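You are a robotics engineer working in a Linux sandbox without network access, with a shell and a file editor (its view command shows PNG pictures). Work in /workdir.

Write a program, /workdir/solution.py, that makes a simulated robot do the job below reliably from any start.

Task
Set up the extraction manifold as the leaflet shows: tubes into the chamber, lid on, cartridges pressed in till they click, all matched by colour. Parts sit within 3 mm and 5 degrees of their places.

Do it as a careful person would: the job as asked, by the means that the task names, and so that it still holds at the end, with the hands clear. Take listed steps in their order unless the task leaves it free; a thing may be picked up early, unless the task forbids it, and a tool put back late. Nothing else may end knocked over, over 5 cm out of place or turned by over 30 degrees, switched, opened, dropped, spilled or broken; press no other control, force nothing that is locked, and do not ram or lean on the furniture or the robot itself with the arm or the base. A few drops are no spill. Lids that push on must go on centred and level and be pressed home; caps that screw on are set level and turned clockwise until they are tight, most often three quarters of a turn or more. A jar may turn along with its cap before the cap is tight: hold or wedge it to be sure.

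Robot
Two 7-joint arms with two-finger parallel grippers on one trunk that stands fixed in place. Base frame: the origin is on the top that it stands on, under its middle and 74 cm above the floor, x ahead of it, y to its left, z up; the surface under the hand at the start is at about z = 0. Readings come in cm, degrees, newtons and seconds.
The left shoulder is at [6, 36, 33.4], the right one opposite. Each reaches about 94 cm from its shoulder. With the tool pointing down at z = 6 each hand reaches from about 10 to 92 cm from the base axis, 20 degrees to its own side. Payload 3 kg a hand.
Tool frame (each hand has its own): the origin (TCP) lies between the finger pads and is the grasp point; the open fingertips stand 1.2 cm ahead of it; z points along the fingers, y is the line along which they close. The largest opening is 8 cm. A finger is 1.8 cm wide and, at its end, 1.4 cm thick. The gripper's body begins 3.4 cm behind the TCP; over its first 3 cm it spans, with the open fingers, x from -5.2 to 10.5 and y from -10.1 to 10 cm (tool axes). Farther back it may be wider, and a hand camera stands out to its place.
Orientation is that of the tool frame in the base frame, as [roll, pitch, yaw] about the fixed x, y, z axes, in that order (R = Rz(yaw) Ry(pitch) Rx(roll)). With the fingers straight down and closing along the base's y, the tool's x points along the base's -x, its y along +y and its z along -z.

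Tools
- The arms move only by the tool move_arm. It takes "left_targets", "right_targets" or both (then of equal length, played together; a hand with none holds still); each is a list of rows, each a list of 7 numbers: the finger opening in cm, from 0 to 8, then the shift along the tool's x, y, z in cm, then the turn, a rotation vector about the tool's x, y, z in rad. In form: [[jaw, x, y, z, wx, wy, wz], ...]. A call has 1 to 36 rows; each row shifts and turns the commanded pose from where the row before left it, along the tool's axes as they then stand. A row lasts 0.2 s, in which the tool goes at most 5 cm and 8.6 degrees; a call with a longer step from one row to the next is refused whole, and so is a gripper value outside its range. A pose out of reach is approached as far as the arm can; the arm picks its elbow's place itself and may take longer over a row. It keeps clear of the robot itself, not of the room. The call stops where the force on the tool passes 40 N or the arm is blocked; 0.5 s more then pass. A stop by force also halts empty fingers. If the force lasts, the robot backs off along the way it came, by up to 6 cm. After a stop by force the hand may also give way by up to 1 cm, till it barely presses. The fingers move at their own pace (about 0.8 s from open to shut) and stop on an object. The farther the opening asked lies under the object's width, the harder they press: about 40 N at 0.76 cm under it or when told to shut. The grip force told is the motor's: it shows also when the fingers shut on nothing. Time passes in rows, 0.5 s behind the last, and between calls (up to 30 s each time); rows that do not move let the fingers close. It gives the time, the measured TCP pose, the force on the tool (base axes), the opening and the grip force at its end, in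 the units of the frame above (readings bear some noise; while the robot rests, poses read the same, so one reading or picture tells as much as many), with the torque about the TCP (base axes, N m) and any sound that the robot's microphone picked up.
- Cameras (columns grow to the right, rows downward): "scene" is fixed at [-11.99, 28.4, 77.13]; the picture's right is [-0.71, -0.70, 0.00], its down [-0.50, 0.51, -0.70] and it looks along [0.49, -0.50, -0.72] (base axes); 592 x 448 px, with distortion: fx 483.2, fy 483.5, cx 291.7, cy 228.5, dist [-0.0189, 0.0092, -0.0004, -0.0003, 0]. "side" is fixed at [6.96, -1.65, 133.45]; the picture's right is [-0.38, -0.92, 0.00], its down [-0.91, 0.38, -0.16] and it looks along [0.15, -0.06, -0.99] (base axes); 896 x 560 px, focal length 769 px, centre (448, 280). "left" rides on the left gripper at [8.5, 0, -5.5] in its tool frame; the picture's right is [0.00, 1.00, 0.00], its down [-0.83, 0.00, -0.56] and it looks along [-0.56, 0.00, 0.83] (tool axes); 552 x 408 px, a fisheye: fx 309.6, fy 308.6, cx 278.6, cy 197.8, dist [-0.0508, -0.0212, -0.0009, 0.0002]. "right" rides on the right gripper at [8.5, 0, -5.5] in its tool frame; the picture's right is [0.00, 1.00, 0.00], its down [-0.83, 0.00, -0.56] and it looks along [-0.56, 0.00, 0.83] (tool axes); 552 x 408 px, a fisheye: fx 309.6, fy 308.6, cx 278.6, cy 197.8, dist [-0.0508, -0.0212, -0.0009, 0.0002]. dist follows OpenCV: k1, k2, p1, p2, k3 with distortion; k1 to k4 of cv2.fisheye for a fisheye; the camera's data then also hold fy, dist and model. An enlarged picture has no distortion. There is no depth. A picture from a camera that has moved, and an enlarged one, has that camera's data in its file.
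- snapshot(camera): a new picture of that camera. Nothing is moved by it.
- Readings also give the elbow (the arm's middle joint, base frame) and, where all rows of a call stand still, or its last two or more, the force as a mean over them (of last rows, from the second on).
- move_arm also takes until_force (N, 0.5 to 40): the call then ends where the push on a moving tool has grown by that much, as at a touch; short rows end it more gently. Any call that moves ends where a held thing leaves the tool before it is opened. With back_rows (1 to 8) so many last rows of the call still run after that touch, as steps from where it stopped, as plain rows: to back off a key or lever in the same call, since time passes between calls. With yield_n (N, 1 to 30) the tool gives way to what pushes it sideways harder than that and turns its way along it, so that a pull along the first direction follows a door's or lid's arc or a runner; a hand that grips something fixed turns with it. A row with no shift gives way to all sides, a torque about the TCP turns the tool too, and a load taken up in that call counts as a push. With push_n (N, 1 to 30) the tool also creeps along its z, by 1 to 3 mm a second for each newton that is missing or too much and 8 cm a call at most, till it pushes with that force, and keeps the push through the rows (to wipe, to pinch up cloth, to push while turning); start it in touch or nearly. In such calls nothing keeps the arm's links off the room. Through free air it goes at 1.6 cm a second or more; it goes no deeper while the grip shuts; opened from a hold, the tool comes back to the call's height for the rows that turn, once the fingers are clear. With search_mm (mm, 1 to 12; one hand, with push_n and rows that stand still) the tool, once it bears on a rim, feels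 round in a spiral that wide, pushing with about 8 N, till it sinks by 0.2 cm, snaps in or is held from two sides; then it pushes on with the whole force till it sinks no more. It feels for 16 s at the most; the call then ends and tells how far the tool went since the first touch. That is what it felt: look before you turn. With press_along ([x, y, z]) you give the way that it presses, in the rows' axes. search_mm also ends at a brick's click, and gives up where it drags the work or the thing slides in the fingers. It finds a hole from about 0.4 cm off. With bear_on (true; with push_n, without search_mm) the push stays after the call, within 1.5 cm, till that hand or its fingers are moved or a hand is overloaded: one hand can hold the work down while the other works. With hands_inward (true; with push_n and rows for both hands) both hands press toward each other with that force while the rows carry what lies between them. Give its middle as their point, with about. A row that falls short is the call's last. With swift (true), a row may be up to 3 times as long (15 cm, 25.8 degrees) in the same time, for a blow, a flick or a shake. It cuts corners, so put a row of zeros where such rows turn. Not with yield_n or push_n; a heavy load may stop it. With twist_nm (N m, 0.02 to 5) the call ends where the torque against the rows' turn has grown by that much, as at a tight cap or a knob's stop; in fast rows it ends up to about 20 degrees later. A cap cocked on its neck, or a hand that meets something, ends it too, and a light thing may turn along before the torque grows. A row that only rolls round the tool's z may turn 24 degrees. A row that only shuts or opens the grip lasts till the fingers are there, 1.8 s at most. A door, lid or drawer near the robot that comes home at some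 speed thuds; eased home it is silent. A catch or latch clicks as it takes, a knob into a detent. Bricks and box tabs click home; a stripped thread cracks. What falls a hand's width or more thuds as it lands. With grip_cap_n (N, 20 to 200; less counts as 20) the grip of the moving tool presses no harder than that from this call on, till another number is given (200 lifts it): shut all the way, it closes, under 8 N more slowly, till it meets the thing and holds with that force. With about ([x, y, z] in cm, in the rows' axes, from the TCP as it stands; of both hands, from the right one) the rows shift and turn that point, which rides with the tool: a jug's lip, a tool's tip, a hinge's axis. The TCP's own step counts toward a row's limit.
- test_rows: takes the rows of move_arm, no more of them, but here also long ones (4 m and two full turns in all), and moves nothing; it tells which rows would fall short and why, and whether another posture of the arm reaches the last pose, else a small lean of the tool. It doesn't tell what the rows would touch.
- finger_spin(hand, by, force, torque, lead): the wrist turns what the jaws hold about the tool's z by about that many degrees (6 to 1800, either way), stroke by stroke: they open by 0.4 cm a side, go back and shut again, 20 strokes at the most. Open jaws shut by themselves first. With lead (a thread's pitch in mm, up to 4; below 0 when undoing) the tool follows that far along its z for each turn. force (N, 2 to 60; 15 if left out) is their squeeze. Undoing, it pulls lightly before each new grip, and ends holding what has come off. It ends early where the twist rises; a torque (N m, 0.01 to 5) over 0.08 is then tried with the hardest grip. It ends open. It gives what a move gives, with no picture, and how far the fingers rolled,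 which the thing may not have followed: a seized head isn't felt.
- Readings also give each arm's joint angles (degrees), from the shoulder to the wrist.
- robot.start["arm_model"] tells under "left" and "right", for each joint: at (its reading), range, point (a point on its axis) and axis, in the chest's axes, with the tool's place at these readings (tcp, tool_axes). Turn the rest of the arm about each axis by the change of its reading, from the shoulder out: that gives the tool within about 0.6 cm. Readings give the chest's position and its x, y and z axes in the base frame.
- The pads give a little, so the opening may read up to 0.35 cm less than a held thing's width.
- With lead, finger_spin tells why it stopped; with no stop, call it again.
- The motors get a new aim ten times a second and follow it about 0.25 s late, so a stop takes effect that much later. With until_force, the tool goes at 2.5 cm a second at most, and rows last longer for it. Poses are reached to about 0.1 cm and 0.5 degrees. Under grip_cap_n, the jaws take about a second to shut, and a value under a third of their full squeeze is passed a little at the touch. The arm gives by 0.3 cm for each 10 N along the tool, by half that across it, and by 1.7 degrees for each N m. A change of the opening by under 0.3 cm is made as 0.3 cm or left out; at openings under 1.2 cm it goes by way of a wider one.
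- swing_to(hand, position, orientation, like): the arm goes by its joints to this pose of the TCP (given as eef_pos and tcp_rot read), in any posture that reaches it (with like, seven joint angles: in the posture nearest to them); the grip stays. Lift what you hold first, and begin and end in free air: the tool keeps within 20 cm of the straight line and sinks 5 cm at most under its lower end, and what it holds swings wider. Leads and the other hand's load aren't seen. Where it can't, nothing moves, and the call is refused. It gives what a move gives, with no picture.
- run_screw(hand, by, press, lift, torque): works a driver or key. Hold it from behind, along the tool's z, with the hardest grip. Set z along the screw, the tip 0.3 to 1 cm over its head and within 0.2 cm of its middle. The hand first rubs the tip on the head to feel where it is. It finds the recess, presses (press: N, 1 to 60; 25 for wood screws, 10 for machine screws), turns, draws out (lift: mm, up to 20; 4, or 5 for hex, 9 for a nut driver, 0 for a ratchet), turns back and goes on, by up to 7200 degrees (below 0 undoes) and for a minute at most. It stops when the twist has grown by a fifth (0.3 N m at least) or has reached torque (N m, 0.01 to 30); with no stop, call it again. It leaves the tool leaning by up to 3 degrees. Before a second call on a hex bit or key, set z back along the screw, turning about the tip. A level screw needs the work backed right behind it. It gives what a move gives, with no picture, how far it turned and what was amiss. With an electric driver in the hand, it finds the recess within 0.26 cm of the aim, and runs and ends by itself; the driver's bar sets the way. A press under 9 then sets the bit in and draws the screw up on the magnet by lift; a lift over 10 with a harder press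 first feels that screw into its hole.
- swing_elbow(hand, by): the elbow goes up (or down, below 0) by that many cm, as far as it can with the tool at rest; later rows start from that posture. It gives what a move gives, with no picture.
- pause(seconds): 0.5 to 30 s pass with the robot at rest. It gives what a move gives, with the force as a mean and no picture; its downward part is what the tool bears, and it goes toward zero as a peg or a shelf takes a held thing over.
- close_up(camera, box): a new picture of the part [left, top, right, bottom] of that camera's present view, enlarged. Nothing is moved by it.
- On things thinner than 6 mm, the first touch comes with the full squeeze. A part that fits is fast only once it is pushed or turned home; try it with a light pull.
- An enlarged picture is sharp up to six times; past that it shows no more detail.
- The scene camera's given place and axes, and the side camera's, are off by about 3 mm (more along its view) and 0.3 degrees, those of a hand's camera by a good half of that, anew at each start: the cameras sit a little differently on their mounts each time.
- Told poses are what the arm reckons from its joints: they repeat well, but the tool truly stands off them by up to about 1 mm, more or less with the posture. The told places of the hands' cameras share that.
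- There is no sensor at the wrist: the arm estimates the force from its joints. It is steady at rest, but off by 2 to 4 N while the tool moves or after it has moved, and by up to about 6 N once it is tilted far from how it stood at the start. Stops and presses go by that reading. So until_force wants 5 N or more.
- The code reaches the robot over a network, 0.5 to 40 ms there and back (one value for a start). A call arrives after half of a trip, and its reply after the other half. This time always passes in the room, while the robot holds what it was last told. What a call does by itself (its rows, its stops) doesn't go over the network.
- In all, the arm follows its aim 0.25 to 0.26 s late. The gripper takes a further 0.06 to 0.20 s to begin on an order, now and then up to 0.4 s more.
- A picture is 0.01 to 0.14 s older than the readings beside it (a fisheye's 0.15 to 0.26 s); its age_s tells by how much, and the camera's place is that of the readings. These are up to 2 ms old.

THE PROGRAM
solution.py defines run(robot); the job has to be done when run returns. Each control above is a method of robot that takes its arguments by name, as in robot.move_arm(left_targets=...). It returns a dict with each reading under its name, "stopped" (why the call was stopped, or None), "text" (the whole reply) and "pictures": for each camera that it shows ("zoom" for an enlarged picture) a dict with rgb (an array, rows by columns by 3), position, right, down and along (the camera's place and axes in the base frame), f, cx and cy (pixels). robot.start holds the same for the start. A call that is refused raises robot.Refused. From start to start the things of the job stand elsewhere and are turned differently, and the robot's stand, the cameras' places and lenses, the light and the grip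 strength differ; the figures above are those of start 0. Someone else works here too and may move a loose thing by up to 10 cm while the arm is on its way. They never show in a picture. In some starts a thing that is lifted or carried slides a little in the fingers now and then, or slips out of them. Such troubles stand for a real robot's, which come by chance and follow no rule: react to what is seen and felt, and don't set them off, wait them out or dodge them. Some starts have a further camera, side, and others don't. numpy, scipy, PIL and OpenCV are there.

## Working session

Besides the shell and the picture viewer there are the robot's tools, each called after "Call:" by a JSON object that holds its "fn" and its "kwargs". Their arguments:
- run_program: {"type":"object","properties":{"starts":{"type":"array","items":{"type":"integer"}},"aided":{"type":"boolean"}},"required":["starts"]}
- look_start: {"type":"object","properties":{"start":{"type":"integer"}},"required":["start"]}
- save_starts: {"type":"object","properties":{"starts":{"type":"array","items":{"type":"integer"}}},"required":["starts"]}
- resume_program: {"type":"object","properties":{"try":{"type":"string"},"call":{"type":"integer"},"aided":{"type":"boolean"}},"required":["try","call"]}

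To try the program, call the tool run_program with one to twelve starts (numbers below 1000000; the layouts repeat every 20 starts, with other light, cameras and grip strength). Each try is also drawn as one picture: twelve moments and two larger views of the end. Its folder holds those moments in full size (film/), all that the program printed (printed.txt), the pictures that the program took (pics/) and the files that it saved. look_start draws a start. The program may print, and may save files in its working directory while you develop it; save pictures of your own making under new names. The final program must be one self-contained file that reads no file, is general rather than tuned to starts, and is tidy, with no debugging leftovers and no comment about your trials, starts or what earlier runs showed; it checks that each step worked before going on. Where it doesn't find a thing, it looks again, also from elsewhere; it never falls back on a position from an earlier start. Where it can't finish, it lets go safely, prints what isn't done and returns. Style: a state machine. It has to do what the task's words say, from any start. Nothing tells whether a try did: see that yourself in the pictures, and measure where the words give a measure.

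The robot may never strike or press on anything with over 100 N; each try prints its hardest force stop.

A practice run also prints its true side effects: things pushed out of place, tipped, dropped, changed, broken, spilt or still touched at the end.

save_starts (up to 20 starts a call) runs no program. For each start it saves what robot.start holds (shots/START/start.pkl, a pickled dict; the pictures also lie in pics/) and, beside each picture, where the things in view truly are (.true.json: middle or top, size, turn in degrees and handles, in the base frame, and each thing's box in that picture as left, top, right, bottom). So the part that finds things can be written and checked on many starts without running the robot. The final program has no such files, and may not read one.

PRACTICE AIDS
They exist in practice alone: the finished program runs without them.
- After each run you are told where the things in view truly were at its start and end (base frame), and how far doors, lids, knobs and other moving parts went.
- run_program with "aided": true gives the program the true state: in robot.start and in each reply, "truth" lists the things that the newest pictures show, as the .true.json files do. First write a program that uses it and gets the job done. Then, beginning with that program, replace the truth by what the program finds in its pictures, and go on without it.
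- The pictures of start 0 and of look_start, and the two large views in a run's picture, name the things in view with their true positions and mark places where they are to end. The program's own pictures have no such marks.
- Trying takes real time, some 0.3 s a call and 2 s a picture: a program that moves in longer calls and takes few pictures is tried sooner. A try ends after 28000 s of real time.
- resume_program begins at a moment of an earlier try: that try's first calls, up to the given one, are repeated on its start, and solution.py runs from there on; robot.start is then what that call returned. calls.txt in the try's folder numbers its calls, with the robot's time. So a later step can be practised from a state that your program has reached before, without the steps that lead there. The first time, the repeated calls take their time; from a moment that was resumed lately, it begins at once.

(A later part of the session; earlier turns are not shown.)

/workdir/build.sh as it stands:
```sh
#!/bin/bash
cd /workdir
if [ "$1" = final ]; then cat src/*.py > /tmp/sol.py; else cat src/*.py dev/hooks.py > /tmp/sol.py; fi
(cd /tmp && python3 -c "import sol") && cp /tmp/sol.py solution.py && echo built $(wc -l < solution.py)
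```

Call:
{"fn": "run_program", "kwargs": {"starts": [205,206,207,208,209,210,211,212,213,214,215,216]}}

```text
start 205: the program ran to its end; ended at 763 s after 484 calls; force stops 0; side effects: none; picture: runs/051_start205/film.png
truly, at the start (base frame, cm): manifold chamber middle [28.9, 5.8, 4.8], turned 158.0 degrees; collection tube middle [29.4, 36.1, 4.6], turned -91.0 degrees; collection tube middle [29.3, 31.7, 4.6], turned -91.0 degrees; collection tube middle [29.2, 27.3, 4.6], turned -91.0 degrees; collection tube middle [29.0, 22.9, 4.6], turned -91.0 degrees; manifold lid middle [28.9, -15.0, 2.6], turned -98.0 degrees; extraction cartridge middle [36.5, -9.3, 4.7], turned -98.0 degrees; extraction cartridge middle [36.0, -13.7, 4.7], turned -98.0 degrees; extraction cartridge middle [35.4, -18.0, 4.7], turned -98.0 degrees; extraction cartridge middle [34.5, -27.5, 1.2], turned -126.0 degrees; manifold leaflet middle [56.7, -1.5, 13.3], turned -85.0 degrees; label tape roll middle [64.0, 59.0, 1.0], turned -90.0 degrees; cartridge holder middle [30.5, -15.2, 1.0], turned -98.0 degrees; collection tube holder middle [29.2, 29.5, 1.7], turned -91.0 degrees; lens wipe box middle [64.0, -41.0, 3.5], turned -97.0 degrees
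truly, at the end (base frame, cm): manifold chamber middle [28.9, 5.8, 4.8], turned 158.0 degrees; collection tube middle [28.6, 5.9, 4.8], turned -69.0 degrees; collection tube middle [36.1, 2.9, 4.8], turned -114.0 degrees; collection tube middle [24.9, 7.4, 4.8], turned 22.0 degrees; collection tube middle [32.3, 4.4, 4.8], turned -98.0 degrees; manifold lid middle [30.4, 5.1, 10.8], turned 158.0 degrees; extraction cartridge middle [24.9, 7.4, 15.4], turned -89.0 degrees; extraction cartridge middle [28.6, 5.9, 15.4], turned -76.0 degrees; extraction cartridge middle [32.3, 4.4, 15.4], turned -90.0 degrees; extraction cartridge middle [36.0, 2.9, 15.4], turned 45.0 degrees
The manifold is set up.

start 206: the program ran to its end; ended at 957 s after 531 calls; force stops 0; side effects: none; picture: runs/051_start206/film.png
truly, at the start (base frame, cm): manifold chamber middle [30.2, -1.0, 4.8], turned 124.0 degrees; collection tube middle [29.8, 32.2, 4.6], turned -77.0 degrees; collection tube middle [30.8, 27.9, 4.6], turned -77.0 degrees; collection tube middle [31.8, 23.6, 4.6], turned -77.0 degrees; collection tube middle [32.7, 19.3, 4.6], turned -77.0 degrees; manifold lid middle [24.1, -25.6, 2.6], turned -88.0 degrees; extraction cartridge middle [31.3, -18.9, 4.7], turned -90.0 degrees; extraction cartridge middle [33.7, -21.6, 1.4], turned -63.0 degrees; extraction cartridge middle [34.5, -28.5, 1.2], turned -25.0 degrees; extraction cartridge middle [32.2, -37.0, 1.2], turned -121.0 degrees; manifold leaflet middle [53.1, 5.7, 13.3], turned -87.0 degrees; lens wipe box middle [59.0, -51.0, 3.5], turned -97.0 degrees; label tape roll middle [59.0, 49.0, 1.0], turned -90.0 degrees
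truly, at the end (base frame, cm): manifold chamber middle [30.2, -1.0, 4.8], turned 124.0 degrees; collection tube middle [30.1, -0.7, 4.8], turned -102.0 degrees; collection tube middle [34.6, -7.4, 4.8], turned -132.0 degrees; collection tube middle [27.9, 2.6, 4.8], turned 48.0 degrees; collection tube middle [32.3, -4.1, 4.8], turned 94.0 degrees; manifold lid middle [31.2, -2.4, 10.8], turned 124.0 degrees; extraction cartridge middle [27.8, 2.6, 15.4], turned -78.0 degrees; extraction cartridge middle [30.1, -0.8, 15.4], turned -173.0 degrees; extraction cartridge middle [32.3, -4.0, 15.4], turned 15.0 degrees; extraction cartridge middle [34.5, -7.4, 15.4], turned 28.0 degrees
align: the chamber is not where it was
choose: the green tube is not found
The manifold is set up.

start 207: the program ran to its end; ended at 917 s after 572 calls; force stops 0; side effects: none; picture: runs/051_start207/film.png
truly, at the start (base frame, cm): manifold chamber middle [25.7, -0.6, 4.8], turned -155.0 degrees; collection tube middle [31.8, 33.1, 4.6], turned -119.0 degrees; collection tube middle [29.7, 29.3, 4.6], turned -119.0 degrees; collection tube middle [27.6, 25.4, 4.6], turned -119.0 degrees; collection tube middle [25.4, 21.6, 4.6], turned -119.0 degrees; manifold lid middle [22.7, -26.0, 2.6], turned -73.0 degrees; extraction cartridge middle [27.3, -17.7, 4.7], turned -73.0 degrees; extraction cartridge middle [28.6, -21.9, 4.7], turned -73.0 degrees; extraction cartridge middle [31.7, -28.8, 1.6], turned -87.0 degrees; extraction cartridge middle [31.1, -30.3, 4.7], turned -73.0 degrees; manifold leaflet middle [54.0, -3.4, 13.3], turned -90.0 degrees; label tape roll middle [59.0, 49.0, 1.0], turned -90.0 degrees; lens wipe box middle [59.0,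 -51.0, 3.5], turned -97.0 degrees
truly, at the end (base frame, cm): manifold chamber middle [25.8, -0.6, 4.8], turned -155.0 degrees; collection tube middle [25.6, -0.7, 4.8], turned -169.0 degrees; collection tube middle [32.8, 2.7, 4.8], turned 117.0 degrees; collection tube middle [21.9, -2.4, 4.8], turned -109.0 degrees; collection tube middle [29.1, 1.0, 4.8], turned -170.0 degrees; manifold lid middle [27.3, 0.1, 10.8], turned -155.0 degrees; extraction cartridge middle [21.9, -2.4, 15.4], turned -87.0 degrees; extraction cartridge middle [25.5, -0.7, 15.4], turned -87.0 degrees; extraction cartridge middle [29.1, 1.0, 15.4], turned 48.0 degrees; extraction cartridge middle [32.8, 2.7, 15.4], turned -73.0 degrees
The manifold is set up.

start 208: the program ran to its end; ended at 735 s after 467 calls; force stops 0; side effects: none; picture: runs/051_start208/film.png
truly, at the start (base frame, cm): manifold chamber middle [32.2, 3.8, 4.8], turned 162.0 degrees; collection tube middle [34.4, 29.9, 4.6], turned -116.0 degrees; collection tube middle [32.5, 25.9, 4.6], turned -116.0 degrees; collection tube middle [30.6, 22.0, 4.6], turned -116.0 degrees; collection tube middle [28.7, 18.0, 4.6], turned -116.0 degrees; manifold lid middle [28.1, -20.5, 2.6], turned -86.0 degrees; extraction cartridge middle [34.4, -13.4, 4.7], turned -86.0 degrees; extraction cartridge middle [34.7, -17.8, 4.7], turned -86.0 degrees; extraction cartridge middle [35.0, -22.2, 4.7], turned -86.0 degrees; extraction cartridge middle [35.4, -26.6, 4.7], turned -86.0 degrees; manifold leaflet middle [58.0, -2.3, 13.3], turned -97.0 degrees; collection tube holder middle [31.5, 24.0, 1.7], turned -116.0 degrees; cartridge holder middle [29.7, -20.4, 1.0], turned -86.0 degrees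; lens wipe box middle [64.0, -46.0, 3.5], turned -97.0 degrees; label tape roll middle [64.0, 54.0, 1.0], turned -90.0 degrees
truly, at the end (base frame, cm): manifold chamber middle [32.2, 3.8, 4.8], turned 162.0 degrees; collection tube middle [31.9, 3.9, 4.8], turned -90.0 degrees; collection tube middle [39.6, 1.4, 4.8], turned -149.0 degrees; collection tube middle [28.1, 5.1, 4.8], turned -133.0 degrees; collection tube middle [35.8, 2.7, 4.8], turned -117.0 degrees; manifold lid middle [33.8, 3.3, 10.8], turned 162.0 degrees; extraction cartridge middle [28.1, 5.1, 15.4], turned -96.0 degrees; extraction cartridge middle [31.9, 3.9, 15.4], turned -58.0 degrees; extraction cartridge middle [35.7, 2.7, 15.4], turned -145.0 degrees; extraction cartridge middle [39.6, 1.5, 15.4], turned -34.0 degrees
The manifold is set up.

start 209: the program ran to its end; ended at 732 s after 445 calls; force stops 0; side effects: none; picture: runs/051_start209/film.png
truly, at the start (base frame, cm): manifold chamber middle [29.7, -5.2, 4.8], turned -23.0 degrees; collection tube middle [32.3, 23.0, 4.6], turned -118.0 degrees; collection tube middle [30.2, 19.1, 4.6], turned -118.0 degrees; collection tube middle [28.1, 15.2, 4.6], turned -118.0 degrees; collection tube middle [26.1, 11.4, 4.6], turned -118.0 degrees; manifold lid middle [23.3, -28.8, 2.6], turned -72.0 degrees; extraction cartridge middle [27.8, -20.5, 4.7], turned -72.0 degrees; extraction cartridge middle [29.9, -22.3, 1.6], turned 88.0 degrees; extraction cartridge middle [30.5, -28.8, 4.7], turned -72.0 degrees; extraction cartridge middle [31.9, -33.0, 4.7], turned -72.0 degrees; manifold leaflet middle [54.7, -13.6, 13.3], turned -94.0 degrees; label tape roll middle [59.0, 44.0, 1.0], turned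 -90.0 degrees; lens wipe box middle [59.0, -56.0, 3.5], turned -97.0 degrees
truly, at the end (base frame, cm): manifold chamber middle [29.7, -5.2, 4.8], turned -23.0 degrees; collection tube middle [30.0, -5.4, 4.8], turned -98.0 degrees; collection tube middle [22.5, -2.2, 4.8], turned -140.0 degrees; collection tube middle [33.6, -6.9, 4.8], turned -157.0 degrees; collection tube middle [26.2, -3.8, 4.8], turned -108.0 degrees; manifold lid middle [28.1, -4.5, 10.8], turned -23.0 degrees; extraction cartridge middle [33.6, -6.8, 15.4], turned 26.0 degrees; extraction cartridge middle [29.9, -5.3, 15.4], turned -90.0 degrees; extraction cartridge middle [26.2, -3.7, 15.4], turned -120.0 degrees; extraction cartridge middle [22.5, -2.2, 15.4], turned -45.0 degrees
The manifold is set up.

start 210: the program ran to its end; ended at 742 s after 451 calls; force stops 0; side effects: none; picture: runs/051_start210/film.png
truly, at the start (base frame, cm): manifold chamber middle [34.3, -4.5, 4.8], turned 88.0 degrees; collection tube middle [29.3, 28.8, 4.6], turned -54.0 degrees; collection tube middle [31.9, 25.2, 4.6], turned -54.0 degrees; collection tube middle [34.5, 21.7, 4.6], turned -54.0 degrees; collection tube middle [37.0, 18.1, 4.6], turned -54.0 degrees; manifold lid middle [27.6, -29.9, 2.6], turned -89.0 degrees; extraction cartridge middle [34.3, -23.2, 4.7], turned -89.0 degrees; extraction cartridge middle [35.9, -29.6, 1.5], turned -66.0 degrees; extraction cartridge middle [34.4, -32.0, 4.7], turned -89.0 degrees; extraction cartridge middle [34.5, -36.4, 4.7], turned -89.0 degrees; manifold leaflet middle [59.9, -9.7, 13.3], turned -98.0 degrees; cartridge holder middle [29.2, -29.9, 1.0], turned -89.0 degrees; lens wipe box middle [64.0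, -56.0, 3.5], turned -97.0 degrees; label tape roll middle [64.0, 44.0, 1.0], turned -90.0 degrees; collection tube holder middle [33.2, 23.4, 1.7], turned -54.0 degrees
truly, at the end (base frame, cm): manifold chamber middle [34.4, -4.5, 4.8], turned 88.0 degrees; collection tube middle [34.4, -4.2, 4.8], turned -25.0 degrees; collection tube middle [34.1, -12.2, 4.8], turned 64.0 degrees; collection tube middle [34.5, -0.2, 4.8], turned -44.0 degrees; collection tube middle [34.3, -8.2, 4.8], turned -34.0 degrees; manifold lid middle [34.3, -6.1, 10.8], turned 88.0 degrees; extraction cartridge middle [34.6, -0.1, 15.4], turned -24.0 degrees; extraction cartridge middle [34.4, -4.2, 15.4], turned -109.0 degrees; extraction cartridge middle [34.2, -8.2, 15.4], turned -40.0 degrees; extraction cartridge middle [34.1, -12.1, 15.4], turned -69.0 degrees
The manifold is set up.

start 211: the program ran to its end; ended at 667 s after 418 calls; force stops 0; side effects: none; picture: runs/051_start211/film.png
truly, at the start (base frame, cm): manifold chamber middle [22.5, -8.8, 4.8], turned -160.0 degrees; collection tube middle [23.4, 17.9, 4.6], turned -94.0 degrees; collection tube middle [23.2, 13.5, 4.6], turned -94.0 degrees; collection tube middle [22.9, 9.2, 4.6], turned -94.0 degrees; collection tube middle [22.6, 4.8, 4.6], turned -94.0 degrees; manifold lid middle [24.9, -37.9, 2.6], turned -99.0 degrees; extraction cartridge middle [32.7, -32.5, 4.7], turned -99.0 degrees; extraction cartridge middle [32.0, -36.8, 4.7], turned -99.0 degrees; extraction cartridge middle [31.3, -41.1, 4.7], turned -99.0 degrees; extraction cartridge middle [30.6, -45.5, 4.7], turned -99.0 degrees; lens wipe box middle [59.0, -61.0, 3.5], turned -97.0 degrees; manifold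 leaflet middle [57.7, -16.1, 13.3], turned -90.0 degrees; cartridge holder middle [26.5, -38.1, 1.0], turned -99.0 degrees
truly, at the end (base frame, cm): manifold chamber middle [22.5, -8.8, 4.8], turned -160.0 degrees; collection tube middle [22.2, -8.9, 4.8], turned -59.0 degrees; collection tube middle [29.8, -6.2, 4.8], turned -118.0 degrees; collection tube middle [18.5, -10.2, 4.8], turned -13.0 degrees; collection tube middle [26.0, -7.5, 4.8], turned -89.0 degrees; manifold lid middle [24.1, -8.2, 10.8], turned -160.0 degrees; extraction cartridge middle [18.4, -10.2, 15.4], turned -78.0 degrees; extraction cartridge middle [22.2, -8.8, 15.4], turned -58.0 degrees; extraction cartridge middle [25.9, -7.5, 15.4], turned -138.0 degrees; extraction cartridge middle [29.7, -6.1, 15.4], turned -85.0 degrees
The manifold is set up.

start 212: the program ran to its end; ended at 691 s after 428 calls; force stops 0; side effects: none; picture: runs/051_start212/film.png
truly, at the start (base frame, cm): manifold chamber middle [27.9, -0.1, 4.8], turned 50.0 degrees; collection tube middle [27.7, 32.8, 4.6], turned -113.0 degrees; collection tube middle [26.0, 28.8, 4.6], turned -113.0 degrees; collection tube middle [24.2, 24.7, 4.6], turned -113.0 degrees; collection tube middle [22.5, 20.7, 4.6], turned -113.0 degrees; manifold lid middle [23.7, -25.6, 2.6], turned -95.0 degrees; extraction cartridge middle [31.0, -19.5, 4.7], turned -95.0 degrees; extraction cartridge middle [30.6, -23.9, 4.7], turned -95.0 degrees; extraction cartridge middle [30.3, -28.3, 4.7], turned -95.0 degrees; extraction cartridge middle [36.2, -35.1, 0.9], turned 160.0 degrees; manifold leaflet middle [54.5, -2.8, 13.3], turned -98.0 degrees; lens wipe box middle [59.0, -51.0, 3.5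], turned -97.0 degrees; cartridge holder middle [25.3, -25.7, 1.0], turned -95.0 degrees; label tape roll middle [59.0, 49.0, 1.0], turned -90.0 degrees; collection tube holder middle [25.1, 26.7, 1.7], turned -113.0 degrees
truly, at the end (base frame, cm): manifold chamber middle [27.9, -0.1, 4.8], turned 50.0 degrees; collection tube middle [28.0, 0.1, 4.8], turned -153.0 degrees; collection tube middle [22.8, -6.0, 4.8], turned 179.0 degrees; collection tube middle [30.6, 3.1, 4.8], turned -176.0 degrees; collection tube middle [25.4, -2.9, 4.8], turned -93.0 degrees; manifold lid middle [26.7, -1.5, 10.8], turned 50.0 degrees; extraction cartridge middle [30.6, 3.1, 15.4], turned -77.0 degrees; extraction cartridge middle [28.0, 0.0, 15.4], turned -103.0 degrees; extraction cartridge middle [25.4, -3.0, 15.4], turned -33.0 degrees; extraction cartridge middle [22.8, -6.0, 15.4], turned 162.0 degrees
The manifold is set up.

start 213: the program ran to its end; ended at 645 s after 411 calls; force stops 0; side effects: none; picture: runs/051_start213/film.png
truly, at the start (base frame, cm): manifold chamber middle [30.9, 5.1, 4.8], turned -138.0 degrees; collection tube middle [24.4, 37.1, 4.6], turned -68.0 degrees; collection tube middle [26.0, 33.0, 4.6], turned -68.0 degrees; collection tube middle [27.6, 28.9, 4.6], turned -68.0 degrees; collection tube middle [29.2, 24.9, 4.6], turned -68.0 degrees; manifold lid middle [22.7, -19.7, 2.6], turned -101.0 degrees; extraction cartridge middle [30.6, -14.5, 4.7], turned -101.0 degrees; extraction cartridge middle [29.8, -18.8, 4.7], turned -101.0 degrees; extraction cartridge middle [28.9, -23.1, 4.7], turned -101.0 degrees; extraction cartridge middle [28.1, -27.5, 4.7], turned -101.0 degrees; manifold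 leaflet middle [55.5, 10.3, 13.3], turned -93.0 degrees; collection tube holder middle [26.8, 31.0, 1.7], turned -68.0 degrees; label tape roll middle [59.0, 54.0, 1.0], turned -90.0 degrees
truly, at the end (base frame, cm): manifold chamber middle [30.9, 5.1, 4.8], turned -138.0 degrees; collection tube middle [30.7, 4.9, 4.8], turned -70.0 degrees; collection tube middle [36.6, 10.3, 4.8], turned 21.0 degrees; collection tube middle [27.7, 2.2, 4.8], turned -129.0 degrees; collection tube middle [33.7, 7.6, 4.8], turned -28.0 degrees; manifold lid middle [32.2, 6.3, 10.8], turned -138.0 degrees; extraction cartridge middle [27.7, 2.3, 15.4], turned -41.0 degrees; extraction cartridge middle [30.7, 5.0, 15.4], turned -127.0 degrees; extraction cartridge middle [33.7, 7.7, 15.4], turned -70.0 degrees; extraction cartridge middle [36.7, 10.4, 15.4], turned -40.0 degrees
The manifold is set up.

start 214: the program ran to its end; ended at 689 s after 441 calls; force stops 0; side effects: none; picture: runs/051_start214/film.png
truly, at the start (base frame, cm): manifold chamber middle [27.9, -3.2, 4.8], turned 162.0 degrees; collection tube middle [32.8, 31.4, 4.6], turned -123.0 degrees; collection tube middle [30.5, 27.7, 4.6], turned -123.0 degrees; collection tube middle [28.1, 24.0, 4.6], turned -123.0 degrees; collection tube middle [25.7, 20.3, 4.6], turned -123.0 degrees; manifold lid middle [22.2, -24.6, 2.6], turned -85.0 degrees; extraction cartridge middle [28.4, -17.5, 4.7], turned -85.0 degrees; extraction cartridge middle [28.8, -21.9, 4.7], turned -85.0 degrees; extraction cartridge middle [29.1, -26.3, 4.7], turned -85.0 degrees; extraction cartridge middle [29.5, -30.6, 4.7], turned -85.0 degrees; manifold leaflet middle [55.8, -2.7, 13.3],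 turned -90.0 degrees; collection tube holder middle [29.3, 25.8, 1.7], turned -123.0 degrees; cartridge holder middle [23.8, -24.5, 1.0], turned -85.0 degrees; lens wipe box middle [59.0, -51.0, 3.5], turned -97.0 degrees; label tape roll middle [59.0, 49.0, 1.0], turned -90.0 degrees
truly, at the end (base frame, cm): manifold chamber middle [27.9, -3.2, 4.8], turned 162.0 degrees; collection tube middle [27.7, -3.1, 4.8], turned -111.0 degrees; collection tube middle [35.3, -5.6, 4.8], turned -141.0 degrees; collection tube middle [23.9, -1.8, 4.8], turned -155.0 degrees; collection tube middle [31.5, -4.3, 4.8], turned -95.0 degrees; manifold lid middle [29.6, -3.7, 10.8], turned 162.0 degrees; extraction cartridge middle [23.9, -1.8, 15.4], turned -96.0 degrees; extraction cartridge middle [27.7, -3.1, 15.4], turned -53.0 degrees; extraction cartridge middle [31.5, -4.3, 15.4], turned -86.0 degrees; extraction cartridge middle [35.3, -5.6, 15.4], turned -41.0 degrees
The manifold is set up.

start 215: the program ran to its end; ended at 1005 s after 591 calls; force stops 1, the hardest at 40 N; side effects: none; picture: runs/051_start215/film.png
truly, at the start (base frame, cm): manifold chamber middle [24.7, 8.0, 4.8], turned -97.0 degrees; collection tube middle [26.8, 40.3, 4.6], turned -108.0 degrees; collection tube middle [25.4, 36.1, 4.6], turned -108.0 degrees; collection tube middle [24.0, 32.0, 4.6], turned -108.0 degrees; collection tube middle [22.6, 27.8, 4.6], turned -108.0 degrees; manifold lid middle [22.7, -15.5, 2.6], turned -89.0 degrees; extraction cartridge middle [29.4, -8.8, 4.7], turned -89.0 degrees; extraction cartridge middle [29.5, -13.2, 4.7], turned -89.0 degrees; extraction cartridge middle [30.5, -19.3, 1.6], turned -46.0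 degrees; extraction cartridge middle [29.5, -27.2, 1.2], turned -118.0 degrees; manifold leaflet middle [49.4, -1.5, 13.3], turned -85.0 degrees; label tape roll middle [59.0, 59.0, 1.0], turned -90.0 degrees; collection tube holder middle [24.7, 34.1, 1.7], turned -108.0 degrees; cartridge holder middle [24.3, -15.4, 1.0], turned -89.0 degrees
truly, at the end (base frame, cm): manifold chamber middle [24.7, 8.0, 4.8], turned -97.0 degrees; collection tube middle [24.7, 7.8, 4.8], turned -128.0 degrees; collection tube middle [25.7, 15.7, 4.8], turned -174.0 degrees; collection tube middle [24.3, 3.8, 4.8], turned 140.0 degrees; collection tube middle [25.2, 11.8, 4.8], turned -84.0 degrees; manifold lid middle [24.9, 9.7, 10.8], turned -97.0 degrees; extraction cartridge middle [24.2, 3.7, 15.4], turned -149.0 degrees; extraction cartridge middle [24.6, 7.7, 15.5], turned 106.0 degrees; extraction cartridge middle [25.1, 11.7, 15.4], turned 61.0 degrees; extraction cartridge middle [25.6, 15.6, 15.4], turned 90.0 degrees
align: the chamber is not where it was
The manifold is set up.

start 216: the program ran to its end; ended at 777 s after 477 calls; force stops 0; side effects: none; picture: runs/051_start216/film.png
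truly, at the start (base frame, cm): manifold chamber middle [24.0, -3.1, 4.8], turned 171.0 degrees; collection tube middle [27.5, 29.1, 4.6], turned -109.0 degrees; collection tube middle [26.0, 24.9, 4.6], turned -109.0 degrees; collection tube middle [24.6, 20.8, 4.6], turned -109.0 degrees; collection tube middle [23.1, 16.6, 4.6], turned -109.0 degrees; manifold lid middle [23.1, -30.6, 2.6], turned 82.0 degrees; extraction cartridge middle [30.5, -25.0, 1.6], turned 162.0 degrees; extraction cartridge middle [31.3, -30.9, 4.7], turned -97.0 degrees; extraction cartridge middle [30.7, -35.2, 4.7], turned -97.0 degrees; extraction cartridge middle [30.2, -39.6, 4.7], turned -97.0 degrees; manifold leaflet middle [53.9, -2.7, 13.3], turned -93.0 degrees; lens wipe box middle [59.0, -56.0, 3.5], turned -97.0 degrees; collection tube holder middle [25.3, 22.8, 1.7], turned -109.0 degrees; label tape roll middle [59.0, 44.0, 1.0], turned -90.0 degrees; cartridge holder middle [25.9, -32.4, 1.0], turned -97.0 degrees
truly, at the end (base frame, cm): manifold chamber middle [24.0, -3.1, 4.8], turned 171.0 degrees; collection tube middle [23.7, -3.1, 4.8], turned -85.0 degrees; collection tube middle [31.6, -4.3, 4.8], turned -146.0 degrees; collection tube middle [19.7, -2.5, 4.8], turned -115.0 degrees; collection tube middle [27.7, -3.7, 4.8], turned -103.0 degrees; manifold lid middle [25.7, -3.5, 10.8], turned 171.0 degrees; extraction cartridge middle [19.8, -2.5, 15.4], turned 148.0 degrees; extraction cartridge middle [23.7, -3.2, 15.4], turned -91.0 degrees; extraction cartridge middle [27.7, -3.8, 15.4], turned -64.0 degrees; extraction cartridge middle [31.7, -4.4, 15.4], turned -151.0 degrees
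fetch: the blue cartridge slipped out of the fingers
The manifold is set up.
```

```bash
cd /workdir && python3 dev/sum.py 051 | grep -v low: | grep -E "##|TROUBLE|CRASH|LIFT_OFF|STRAIGHTEN|RESEAT|STOP"; export OMP_NUM_THREADS=1 OPENBLAS_NUM_THREADS=1; ./build.sh final; python3 dev/t_lean.py 051
```

```text
## 051_start205
 yc#218: i (l t0 d1.4 o3.2) f a F P LIFT_OFF a F P snap P g WITHDRAW c 
## 051_start206
   L327 !! TROUBLE align the chamber is not where it was
   L440 !! TROUBLE choose the green tube is not found
## 051_start207
 bc#212: i (l t0 d1.4 o3.2) f a F P P P LIFT_OFF a F P snap P g WITHDRAW c 
 rc#319: i (l t0 d1.4 o3.2) f a F P LIFT_OFF a F P snap P g WITHDRAW c 
 yc#439: i (r t105 d6.1 o2.8) f HAND_OVER [short L944 0.3/0] a SWING F P LIFT_OFF a F P snap P g WITHDRAW c STRAIGHTEN h0.05 g WITHDRAW c FINISH
## 051_start208
 yc#265: i (l t0 d1.4 o3.2) f a F P LIFT_OFF a F P snap P g WITHDRAW c 
## 051_start209
## 051_start210
## 051_start211
## 051_start212
## 051_start213
## 051_start214
 rc#367: i (l t0 d1.4 o3.2) f a F P snap P g WITHDRAW c STRAIGHTEN h0.06 g WITHDRAW c FINISH
## 051_start215
   L374 !! TROUBLE align the chamber is not where it was
 gc#277: i (l t-10 d1.4 o3.2) f a F [STOP L684] LIFT_OFF a F P P snap P g WITHDRAW c 
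 rc#396: i (l t75 d5.7 o2.8) f HAND_OVER a SWING F P LIFT_OFF a F P P h0.30 snap P g WITHDRAW c 
## 051_start216
 bc#364: i (l t-90 d1.2 o2.8 R) f [STOP L789] 
   L790 !! TROUBLE fetch the blue cartridge slipped out of the fingers
built 2013
0 50 50 share [0.58 0.72 0.82 0.84 0.86 0.88 0.88 0.9 ] hits [110.78 138.06 155.09 160.42 163.89 167.67 169.2  173.27]
   lean [0.11 0.21 0.57 0.91 1.1  1.81 2.29 3.03] own [0.18 0.4  0.66 1.18 1.83 2.32 2.88 2.92]
   change lean [0.   0.   0.   0.   0.   0.   2.29 3.28] own [0.   0.   0.   0.   0.   0.   3.27 3.39]
4 39 39 share [0.65 0.74 0.82 0.85 0.89 0.89 0.9  0.9 ] hits [124.65 140.3  156.09 161.26 168.93 170.4  171.79 172.73]
   lean [0.02 0.06 0.23 0.32 0.53 0.9  1.14 1.63] own [0.16 0.46 0.67 0.81 1.04 1.12 1.2  1.22]
   change lean [0.04 0.14 0.56 0.88 1.21 1.35 1.47 1.78] own [0.01 0.22 0.69 1.   2.1  2.47 2.55 2.61]
8 26 26 share [0.65 0.72 0.83 0.87 0.89 0.89 0.89 0.89] hits [109.82 112.99 131.45 139.88 143.17 144.91 150.53 155.61]
   lean [0.08 0.1  0.36 0.43 0.59 0.63 0.64 0.66] own [0.43 0.58 0.9  1.07 1.22 1.31 1.39 1.44]
   change lean [0.04 0.1  0.48 0.82 0.9  1.14 1.32 1.42] own [0.29 0.35 1.06 1.38 2.19 2.26 2.35 2.44]
12 13 13 share [0.7  0.8  0.89 0.9  0.91 0.92 0.92 0.93] hits [ 75.95  85.23  90.67  96.47 110.98 121.19 127.68 132.02]
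   lean [0.38 0.63 0.84 0.96 1.16 1.21 1.21 1.22] own [1.21 1.23 1.43 1.55 1.73 1.75 1.75 1.76]
   change lean [0.18 0.54 1.05 1.39 1.61 1.97 2.25 2.44] own [0.64 1.   1.62 2.1  2.49 2.85 3.09 3.25]
051_start207 yellow cartridge 0.0 0.84 160 [ 2.9 -1. ] [ 2.8 -0.5]
051_start214 red cartridge 0.0 0.86 163 [-1.8 -1.4] [-2.2 -1.9]
```

```bash
cd /workdir && for r in 030 031 037 038 042 043 051; do echo $r $(python3 dev/sum.py $r | grep -o "P LIFT_OFF" | wc -l) $(python3 dev/sum.py $r | grep -o "F LIFT_OFF" | wc -l); done; for s in 205 207 208; do echo "#### $s"; grep -m1 -B26 -A14 "== LIFT_OFF" runs/051_start$s/log.txt | cut -c1-150 | sed 's/stopped in row/SIR/; s/(left hand): the force on the tool changed.*//'; done
```

```text
030 5 0
031 5 1
037 5 0
038 3 0
042 1 0
043 4 0
051 6 0
#### 205
   #268 t422 l  n3  [32.37  4.54 18.63] F [0.6, -0.4, -0.3] w 1.53   
  height 0.85
   #269 t425 l  n17 {'until_force': 10} [32.38  4.51 18.37] F [0.7, -0.4, 0.0] w 1.53  SIR 11 
  height 0.59
   #270 t426 l  n3  [32.43  4.5  18.62] F [0.5, -0.5, -0.2] w 1.53   
  height 0.84
   #271 t429 l  n17 {'until_force': 10} [32.46  4.53 18.34] F [0.4, 0.0, -0.7] w 1.51  SIR 10 
  height 0.56
   #272 t430 l  n3  [32.41  4.55 18.61] F [-0.4, 0.5, 0.6] w 1.51   
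  height 0.84
   #273 t432 l  n17 {'until_force': 10} [32.43  4.52 18.37] F [0.3, 0.0, 0.8] w 1.51  SIR 10 
  height 0.60
   #274 t434 l  n3  [32.36  4.58 18.61] F [1.2, -0.4, 1.4] w 1.51   
  height 0.84
   #275 t436 l  n17 {'until_force': 10} [32.42  4.49 18.35] F [0.5, -0.2, 1.5] w 1.48  SIR 11 
  height 0.58
   #276 t437 l  n3  [32.39  4.56 18.61] F [-0.2, 0.9, 0.9] w 1.48   
  height 0.83
   #277 t441 l  n17 {'until_force': 10} [32.41  4.54 17.47] F [-0.8, 3.6, 5.5] w 1.48   
  height -0.31
== PRESS yellow cartridge #277 real 711
  height -0.31
  fit322 yellow cartridge p[279] share 0.63 hits 49 moved 0.00/0.0 [32.33 4.42 19.03|z -0.058 -0.089 0.99|yaw -111.9] 
  inhand x -0.03 z -0.12 turned 1.9
  fit323 lid p[279] share 0.95 hits 99 moved 0.08/0.2 [30.48 5.13 8.97|z 0.000 0.000 1.00|yaw 158.1] 
  height 0.01
== LIFT_OFF yellow cartridge #279 real 715
  height 0.01
   #280 t444 l  n3  [32.37  4.47 18.39] F [-0.5, -0.1, 1.2] w 1.48   
== ALIGN yellow cartridge #280 real 720
   #281 t445 l  n2  [32.34  4.48 20.28] F [-0.2, 1.0, -0.9] w 1.48   
   #282 t446 l  n1  [32.36  4.31 21.46] F [-0.3, 1.8, 0.1] w 1.48   
  fit324 yellow cartridge p[284] share 0.63 hits 49 moved 0.00/0.0 [32.38 4.33 23.01|z -0.003 -0.008 1.00|yaw -112.0] 
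  inhand x -0.02 z -0.13 turned 2.1
  fit325 lid p[284] share 0.88 hits 117 moved 0.04/0.1 [30.47 5.14 8.97|z 0.000 -0.000 1.00|yaw 158.0] 
   #286 t449 l  n7 {'until_force': 9} [32.32  4.47 18.74] F [1.0, 0.8, 0.3] w 1.48   
  fit326 yellow cartridge p[288] share 0.63 hits 48 moved 0.00/0.0 [32.35 4.49 20.36|z 0.005 0.001 1.00|yaw -112.0] 
  inhand x -0.03 z -0.14 turned 2.2
  fit327 lid p[288] share 0.88 hits 109 moved 0.03/0.1 [30.47 5.16 8.97|z 0.001 0.000 1.00|yaw 158.1] 
== FEEL yellow cartridge #288 real 736
   #289 t452 l  n3  [32.71  4.3  19.02] F [-0.1, 1.0, 0.3] w 1.48   
#### 207
   #268 t423 l  n3  [21.89 -2.45 18.62] F [-0.3, -1.6, -1.2] w 1.44   
  height 1.04
   #269 t426 l  n20 {'until_force': 10} [21.87 -2.46 18.34] F [-0.8, -1.4, 0.2] w 1.44  SIR 10 
  height 0.76
== PRESS blue cartridge #269 real 769
  height 0.76
  fit320 blue cartridge p[271] share 0.72 hits 54 moved 0.00/0.0 [21.87 -2.52 19.83|z 0.018 -0.096 1.00|yaw 115.2] 
  inhand x +0.01 z -0.05 turned 4.2
  fit321 lid p[271] share 0.94 hits 119 moved 0.01/0.1 [27.32 0.11 9.00|z -0.000 -0.001 1.00|yaw -154.7] 
  height 0.79
  height 0.79
   #272 t431 l  n26 {'until_force': 20} [21.93 -2.47 18.24] F [0.2, -0.6, -0.6] w 1.44  SIR 15 
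== PRESS blue cartridge #272 real 782
  height 0.69
  fit322 blue cartridge p[274] share 0.69 hits 51 moved 0.00/0.0 [21.92 -2.49 19.76|z 0.033 -0.122 0.99|yaw 115.2] 
  inhand x +0.02 z -0.04 turned 6.0
  fit323 lid p[274] share 0.93 hits 119 moved 0.02/0.0 [27.34 0.11 9.01|z -0.000 -0.001 1.00|yaw -154.7] 
  height 0.71
  height 0.71
   #275 t439 l  n32 {'until_force': 30} [21.99 -2.54 17.43] F [-0.1, -0.7, 1.7] w 1.44  SIR 30 
== PRESS blue cartridge #275 real 804
  height -0.13
  fit324 blue cartridge p[277] share 0.70 hits 50 moved 0.00/0.0 [21.96 -2.68 18.97|z 0.079 -0.216 0.97|yaw 115.4] 
  inhand x +0.20 z -0.09 turned 12.1
  fit325 lid p[277] share 0.95 hits 120 moved 0.03/0.1 [27.32 0.12 8.99|z -0.000 -0.001 1.00|yaw -154.7] 
  height -0.07
== LIFT_OFF blue cartridge #277 real 809
  height -0.07
   #278 t442 l  n3  [21.86 -2.37 18.52] F [1.2, -0.7, -0.6] w 1.44   
== ALIGN blue cartridge #278 real 813
   #279 t442 l  n2  [21.83 -2.42 20.15] F [0.8, -0.4, -1.5] w 1.44   
   #280 t444 l  n2  [22.01 -2.52 21.49] F [0.7, 1.1, -1.5] w 1.44   
  fit326 blue cartridge p[282] share 0.73 hits 53 moved 0.00/0.0 [21.97 -2.45 23.06|z -0.007 0.011 1.00|yaw 115.4] 
  inhand x +0.23 z -0.11 turned 11.2
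  fit327 lid p[282] share 0.97 hits 129 moved 0.04/0.2 [27.29 0.10 8.97|z 0.000 0.000 1.00|yaw -154.8] 
   #284 t447 l  n7 {'until_force': 9} [21.92 -2.57 18.76] F [0.3, -1.2, -1.2] w 1.44   
  fit328 blue cartridge p[286] share 0.75 hits 54 moved 0.00/0.0 [21.87 -2.48 20.34|z 0.000 -0.009 1.00|yaw 115.5] 
  inhand x +0.20 z -0.09 turned 11.9
  fit329 lid p[286] share 0.97 hits 119 moved 0.02/0.2 [27.29 0.10 8.98|z 0.000 -0.000 1.00|yaw -154.7] 
== FEEL blue cartridge #286 real 835
   #287 t450 l  n3  [21.53 -2.73 19.09] F [0.2, -0.1, -1.7] w 1.44   
#### 208
  height 1.18
   #315 t519 l  n22 {'until_force': 10} [35.72  2.66 18.44] F [0.8, 0.8, 2.2] w 1.44  SIR 10 
  height 0.88
   #316 t520 l  n3  [35.69  2.71 18.68] F [0.3, 0.4, 1.8] w 1.44   
  height 1.12
   #317 t523 l  n21 {'until_force': 10} [35.8   2.71 18.4 ] F [-0.3, 0.1, 1.9] w 1.44  SIR 11 
  height 0.84
   #318 t524 l  n3  [35.68  2.74 18.65] F [-0.3, 0.4, 1.4] w 1.44   
  height 1.09
   #319 t527 l  n20 {'until_force': 10} [35.72  2.7  18.45] F [-0.1, 0.8, 1.5] w 1.44  SIR 10 
  height 0.89
   #320 t528 l  n3  [35.69  2.7  18.72] F [-0.2, 0.8, 1.6] w 1.44   
  height 1.16
   #321 t530 l  n21 {'until_force': 10} [35.71  2.67 18.46] F [0.5, 0.6, 2.6] w 1.44  SIR 10 
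  height 0.90
   #322 t532 l  n3  [35.79  2.72 18.72] F [0.4, 1.1, 1.6] w 1.44   
  height 1.16
   #323 t536 l  n21 {'until_force': 10} [35.76  2.73 17.58] F [-0.9, -0.3, 9.0] w 1.44   
   #324 t537 l  n1  [35.76  2.73 17.58] F [-0.1, 0.2, 2.4] w 1.44   
  height 0.02
== PRESS yellow cartridge #324 real 908
  height 0.02
  fit334 yellow cartridge p[326] share 0.84 hits 63 moved 0.00/0.0 [35.75 2.73 19.06|z -0.068 -0.110 0.99|yaw 57.4] 
  inhand x -0.04 z -0.08 turned 5.1
  fit335 lid p[326] share 0.93 hits 102 moved 0.08/0.1 [33.81 3.23 9.00|z -0.001 -0.000 1.00|yaw 162.1] 
  height 0.02
== LIFT_OFF yellow cartridge #326 real 911
  height 0.02
   #327 t539 l  n3  [35.74  2.79 18.53] F [0.0, 0.2, 1.1] w 1.44   
== ALIGN yellow cartridge #327 real 914
   #328 t541 l  n6  [35.8   2.79 26.84] F [1.1, 0.2, 0.2] w 1.44   
   #329 t542 l  n1  [35.65  2.45 26.87] F [1.0, 0.9, -0.9] w 1.44   
  fit336 yellow cartridge p[331] share 0.79 hits 60 moved 0.00/0.0 [35.76 2.62 28.39|z 0.003 0.013 1.00|yaw 57.4] 
  inhand x -0.05 z -0.09 turned 4.2
  fit337 lid p[331] share 0.99 hits 113 moved 0.03/0.0 [33.83 3.25 8.99|z -0.000 -0.000 1.00|yaw 162.1] 
   #333 t547 l  n18 {'until_force': 9} [35.56  2.53 18.87] F [0.1, 2.5, 1.2] w 1.44   
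  fit338 yellow cartridge p[335] share 0.84 hits 63 moved 0.00/0.0 [35.65 2.68 20.37|z -0.003 -0.002 1.00|yaw 56.9] 
  inhand x -0.05 z -0.08 turned 4.5
  fit339 lid p[335] share 0.97 hits 103 moved 0.02/0.1 [33.82 3.25 8.98|z -0.001 -0.000 1.00|yaw 162.2] 
   #336 t550 l  n2 {'until_force': 9} [35.69  2.44 18.88] F [0.1, 1.8, 1.8] w 1.44   
  fit340 yellow cartridge p[338] share 0.86 hits 65 moved 0.00/0.0 [35.78 2.59 20.38|z 0.007 0.002 1.00|yaw 57.4] 
```

```bash
cd /workdir && sed -n '300,335p;405,470p' runs/051_start206/log.txt | cut -c1-170 | grep -v "^   #"; echo; sed -n '360,378p' runs/051_start215/log.txt | cut -c1-170; ls dev
```

```text
  fit252 yellow tube p[44, 47] share 0.73 hits 87 moved 0.15/1.0 [32.77 19.27 8.29|z 0.005 -0.000 1.00|yaw -0.0] 
  fit253 yellow tube p[44, 47] share 0.29 hits 46 moved 0.13/0.8 [32.79 19.26 8.43|z 0.010 0.008 1.00|yaw -0.0] 
  pick yellow tube right tilt 10 depth 0.4 open 3.2 regrip False [32.77 19.27 7.89|z -0.092 -0.150 -0.98|yaw 60.0]
== FETCH yellow tube #47 real 283
  fit254 yellow tube p[52] share 0.86 hits 51 moved 0.19/0.8 [32.83 19.40 8.41|z -0.006 -0.009 1.00|yaw -0.0] 
  fit255 yellow tube p[44, 47, 52] share 0.76 hits 137 moved 0.22/0.1 [32.75 19.25 8.26|z -0.008 -0.008 1.00|yaw -0.0] 
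  fit256 yellow tube p[44, 47, 52] share 0.29 hits 71 moved 0.16/1.5 [32.70 19.12 8.37|z -0.007 -0.025 1.00|yaw -0.0] 
== CHOOSE yellow tube #57 real 300
== ALIGN yellow tube #57 real 300
  fit257 yellow tube p[60] share 0.77 hits 39 moved 0.00/0.0 [32.28 -4.07 19.24|z 0.013 0.020 1.00|yaw -131.1] 
  inhand x -0.01 z -0.01 turned 1.3
  fit258 chamber p[60] share 0.68 hits 186 moved 0.06/0.3 [31.20 -2.48 -0.00|z 0.001 0.001 1.00|yaw 124.3] 
  fit259 yellow tube p[64] share 0.87 hits 41 moved 0.00/0.0 [32.30 -4.12 13.17|z -0.018 -0.023 1.00|yaw -130.7] 
  inhand x +0.01 z -0.03 turned 0.3
  fit260 chamber p[64] share 0.41 hits 96 moved 0.06/0.1 [31.17 -2.43 -0.01|z 0.001 0.001 1.00|yaw 124.2] 
!! TROUBLE align the chamber is not where it was
== RECOVER yellow tube #64 real 320
  POSTURE want [ 19. -36. -26. 104. -18.  98.  17.] got [ -4. -32. -13. 105.  -8.  95.   7.] [40.78 -52.75 64.28|z 0.175 -0.062 -0.98|yaw 154.7] off 0.1/0
== SURVEY yellow tube #68 real 345
== CHOOSE blue tube #117 real 468
== ALIGN blue tube #117 real 468
  POSTURE want [ 60.  -4.   1. 148.   0.  36. -64.] got [ 10.  -6.  52. 148.   8.  36. -70.] [27.80 2.59 18.70|z -0.000 0.004 -1.00|yaw -55.7] off 0.1/0
  fit274 blue tube p[120] share 0.76 hits 39 moved 0.00/0.0 [27.92 2.61 19.13|z 0.006 -0.013 1.00|yaw 124.2] 
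  inhand x +0.04 z -0.08 turned 0.7
  fit275 chamber p[120] share 0.57 hits 91 moved 0.04/0.1 [31.19 -2.39 -0.02|z 0.000 0.000 1.00|yaw 124.4] 
  fit276 blue tube p[124] share 0.82 hits 42 moved 0.00/0.0 [27.78 2.49 13.19|z -0.004 0.004 1.00|yaw 124.6] 
  inhand x +0.03 z -0.08 turned 0.5
  fit277 chamber p[124] share 0.68 hits 91 moved 0.02/0.0 [31.18 -2.40 -0.02|z 0.000 0.000 1.00|yaw 124.4] 
== LOWER blue tube #124 real 491
  height 4.66
  height -0.03
  height -0.03
  height -0.03
== LET_GO blue tube #125 real 502
== WITHDRAW blue tube #126 real 504
== CHECK blue tube #127 real 505
  POSTURE want [  51.   -1.    3.  152.    0.   29. -160.] got [ -10.   -2.   65.  152.    4.   29. -163.] [30.62 -1.57 14.80|z -0.000 -0.000 -1.00|yaw 34.4] off 0.1/0
  POSTURE want [  63.    5.    3.  144.   -0.   31. -148.] got [   2.   12.   62.  143.  -19.   33. -135.] [24.98 6.68 14.80|z -0.000 -0.000 -1.00|yaw 34.4] off 0.1/0
  fit278 chamber p[131, 134] share 0.56 hits 240 moved 0.04/0.1 [31.21 -2.43 0.00|z 0.001 0.001 1.00|yaw 124.2] 
  fit279 blue tube p[131, 134] share 0.63 hits 74 moved 0.09/0.6 [27.86 2.56 8.47|z -0.007 0.007 1.00|yaw 124.2] 
== CHOOSE blue tube #134 real 513
!! TROUBLE choose the green tube is not found
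== RECOVER green tube #134 real 513
  POSTURE want [ 19. -36. -26. 104. -18.  98.  17.] got [-66. -34.  24. 104.  18.  98. -16.] [40.78 -52.75 64.28|z 0.175 -0.062 -0.98|yaw 154.7] off 0.1/0
== SURVEY green tube #138 real 525
  POSTURE want [ 55.   9.  -0. 100.   0.  71. -55.] got [ 33.  10.  24. 100.  -4.  71. -52.] [41.00 14.00 38.00|z -0.000 0.000 -1.00|yaw -70.0] off 0.1/0
  POSTURE want [ 19. -36. -26. 104. -18.  98.  17.] got [ -6. -31. -13. 105.  -6.  95.   6.] [40.78 -52.75 64.28|z 0.175 -0.062 -0.98|yaw 154.7] off 0.1/0
  POSTURE want [ 55.   9.  -0. 100.   0.  71. -55.] got [ 32.  10.  24.  99.  -4.  72. -52.] [41.00 -14.00 38.00|z -0.000 -0.000 -1.00|yaw 70.0] off 0.1/0
  read [142, 145, 148, 151, 157, 160, 163, 166] 29s
     chamber [31.17 -2.51 0.14|z 0.003 0.002 1.00|yaw 124.1]
     leaflet [42.79 2.69 0.00|z 0.000 0.000 1.00|yaw 3.0]
     tray [26.12 -25.54 0.04|z -0.001 0.001 1.00|yaw -90.4]
     tube holder [31.26 25.51 -0.07|z 0.002 -0.003 1.00|yaw 102.8]
     blue tube [27.83 2.48 8.69|z 0.003 0.002 1.00|yaw 124.1]
     green tube [29.78 32.07 8.39|z 0.007 0.024 1.00|yaw -0.0]
     yellow tube [32.32 -4.14 8.69|z 0.003 0.002 1.00|yaw 124.1]

   #88 t158 r  n1 {'grip_cap_n': 20} [23.9  32.02  7.83] F [-0.1, -1.7, 1.7] w 1.56   
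   #89 t158 r  n1 {'grip_cap_n': 200} [23.91 32.02  7.83] F [-0.1, -1.7, 1.6] w 1.51   
   #90 t160 r  n6  [23.96 31.94 10.88] F [-0.9, -1.0, 0.0] w 1.51   
   #91 t162 r  n6  [23.93 31.91 18.63] F [-0.9, -2.5, -1.1] w 1.51   
== CHOOSE blue tube #91 real 338
== ALIGN blue tube #91 real 338
   #92 t166 r  n16  [24.21  3.81 18.6 ] F [-0.4, -1.4, 1.0] w 1.51 q[57,-4,9,149,1,36,-19]  
  fit270 blue tube p[94] share 0.75 hits 38 moved 0.00/0.0 [24.19 3.75 19.03|z -0.002 -0.010 1.00|yaw 83.3] 
  inhand x +0.00 z -0.01 turned 0.5
  fit271 chamber p[94] share 0.79 hits 95 moved 0.05/0.1 [24.89 9.70 -0.01|z -0.000 0.000 1.00|yaw -96.7] 
   #96 t170 r  n13 {'until_force': 9} [24.16  3.74 12.76] F [0.0, -1.9, 0.6] w 1.51   
  fit272 blue tube p[98] share 0.79 hits 33 moved 0.00/0.0 [24.13 3.69 13.22|z -0.002 0.005 1.00|yaw 83.3] 
  inhand x +0.00 z -0.01 turned 0.1
  fit273 chamber p[98] share 0.45 hits 48 moved 0.04/0.1 [24.89 9.68 -0.03|z 0.000 0.001 1.00|yaw -96.8] 
!! TROUBLE align the chamber is not where it was
== RECOVER blue tube #98 real 356
   #99 t173 r  n4  [24.16  3.67 18.63] F [-2.0, -1.8, -0.8] w 1.51   
   #100 t180 r  n33  [ 40.65 -52.85  64.17] F [-1.2, -0.5, 0.4] w 1.51 q[13,-35,-23,105,-15,97,14]  
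== SURVEY blue tube #100 real 370
ba.py
base.py
cal1.pkl
cal13.pkl
cal8.pkl
collect.py
drop.py
ed.py
exp_reach.py
exp_text.py
final_v1.py
flange.py
fshow.py
grid.py
hooks.py
ins.py
kin.py
last.py
lib.py
mont.py
mounts.pkl
moved.py
offgrip.py
perch.py
probe180.py
res180.py
shape.py
show.py
skew.py
sum.py
t_180.py
t_180b.py
t_180c.py
t_201.py
t_201b.py
t_edge.py
t_fall.py
t_fallplot.py
t_hand.py
t_leaf.py
t_leaf2.py
t_lean.py
t_lid.py
t_loose.py
t_lying.py
t_plan.py
t_read.py
t_refit.py
t_rod.py
t_seat.py
t_slide.py
t_survey.py
t_tilt.py
t_tilt2.py
t_top.py
t_twin.py
t_twin2.py
taps.py
tilts.py
vis.py
x_probe.py
x_tilt.py
x_tilt2.py
```

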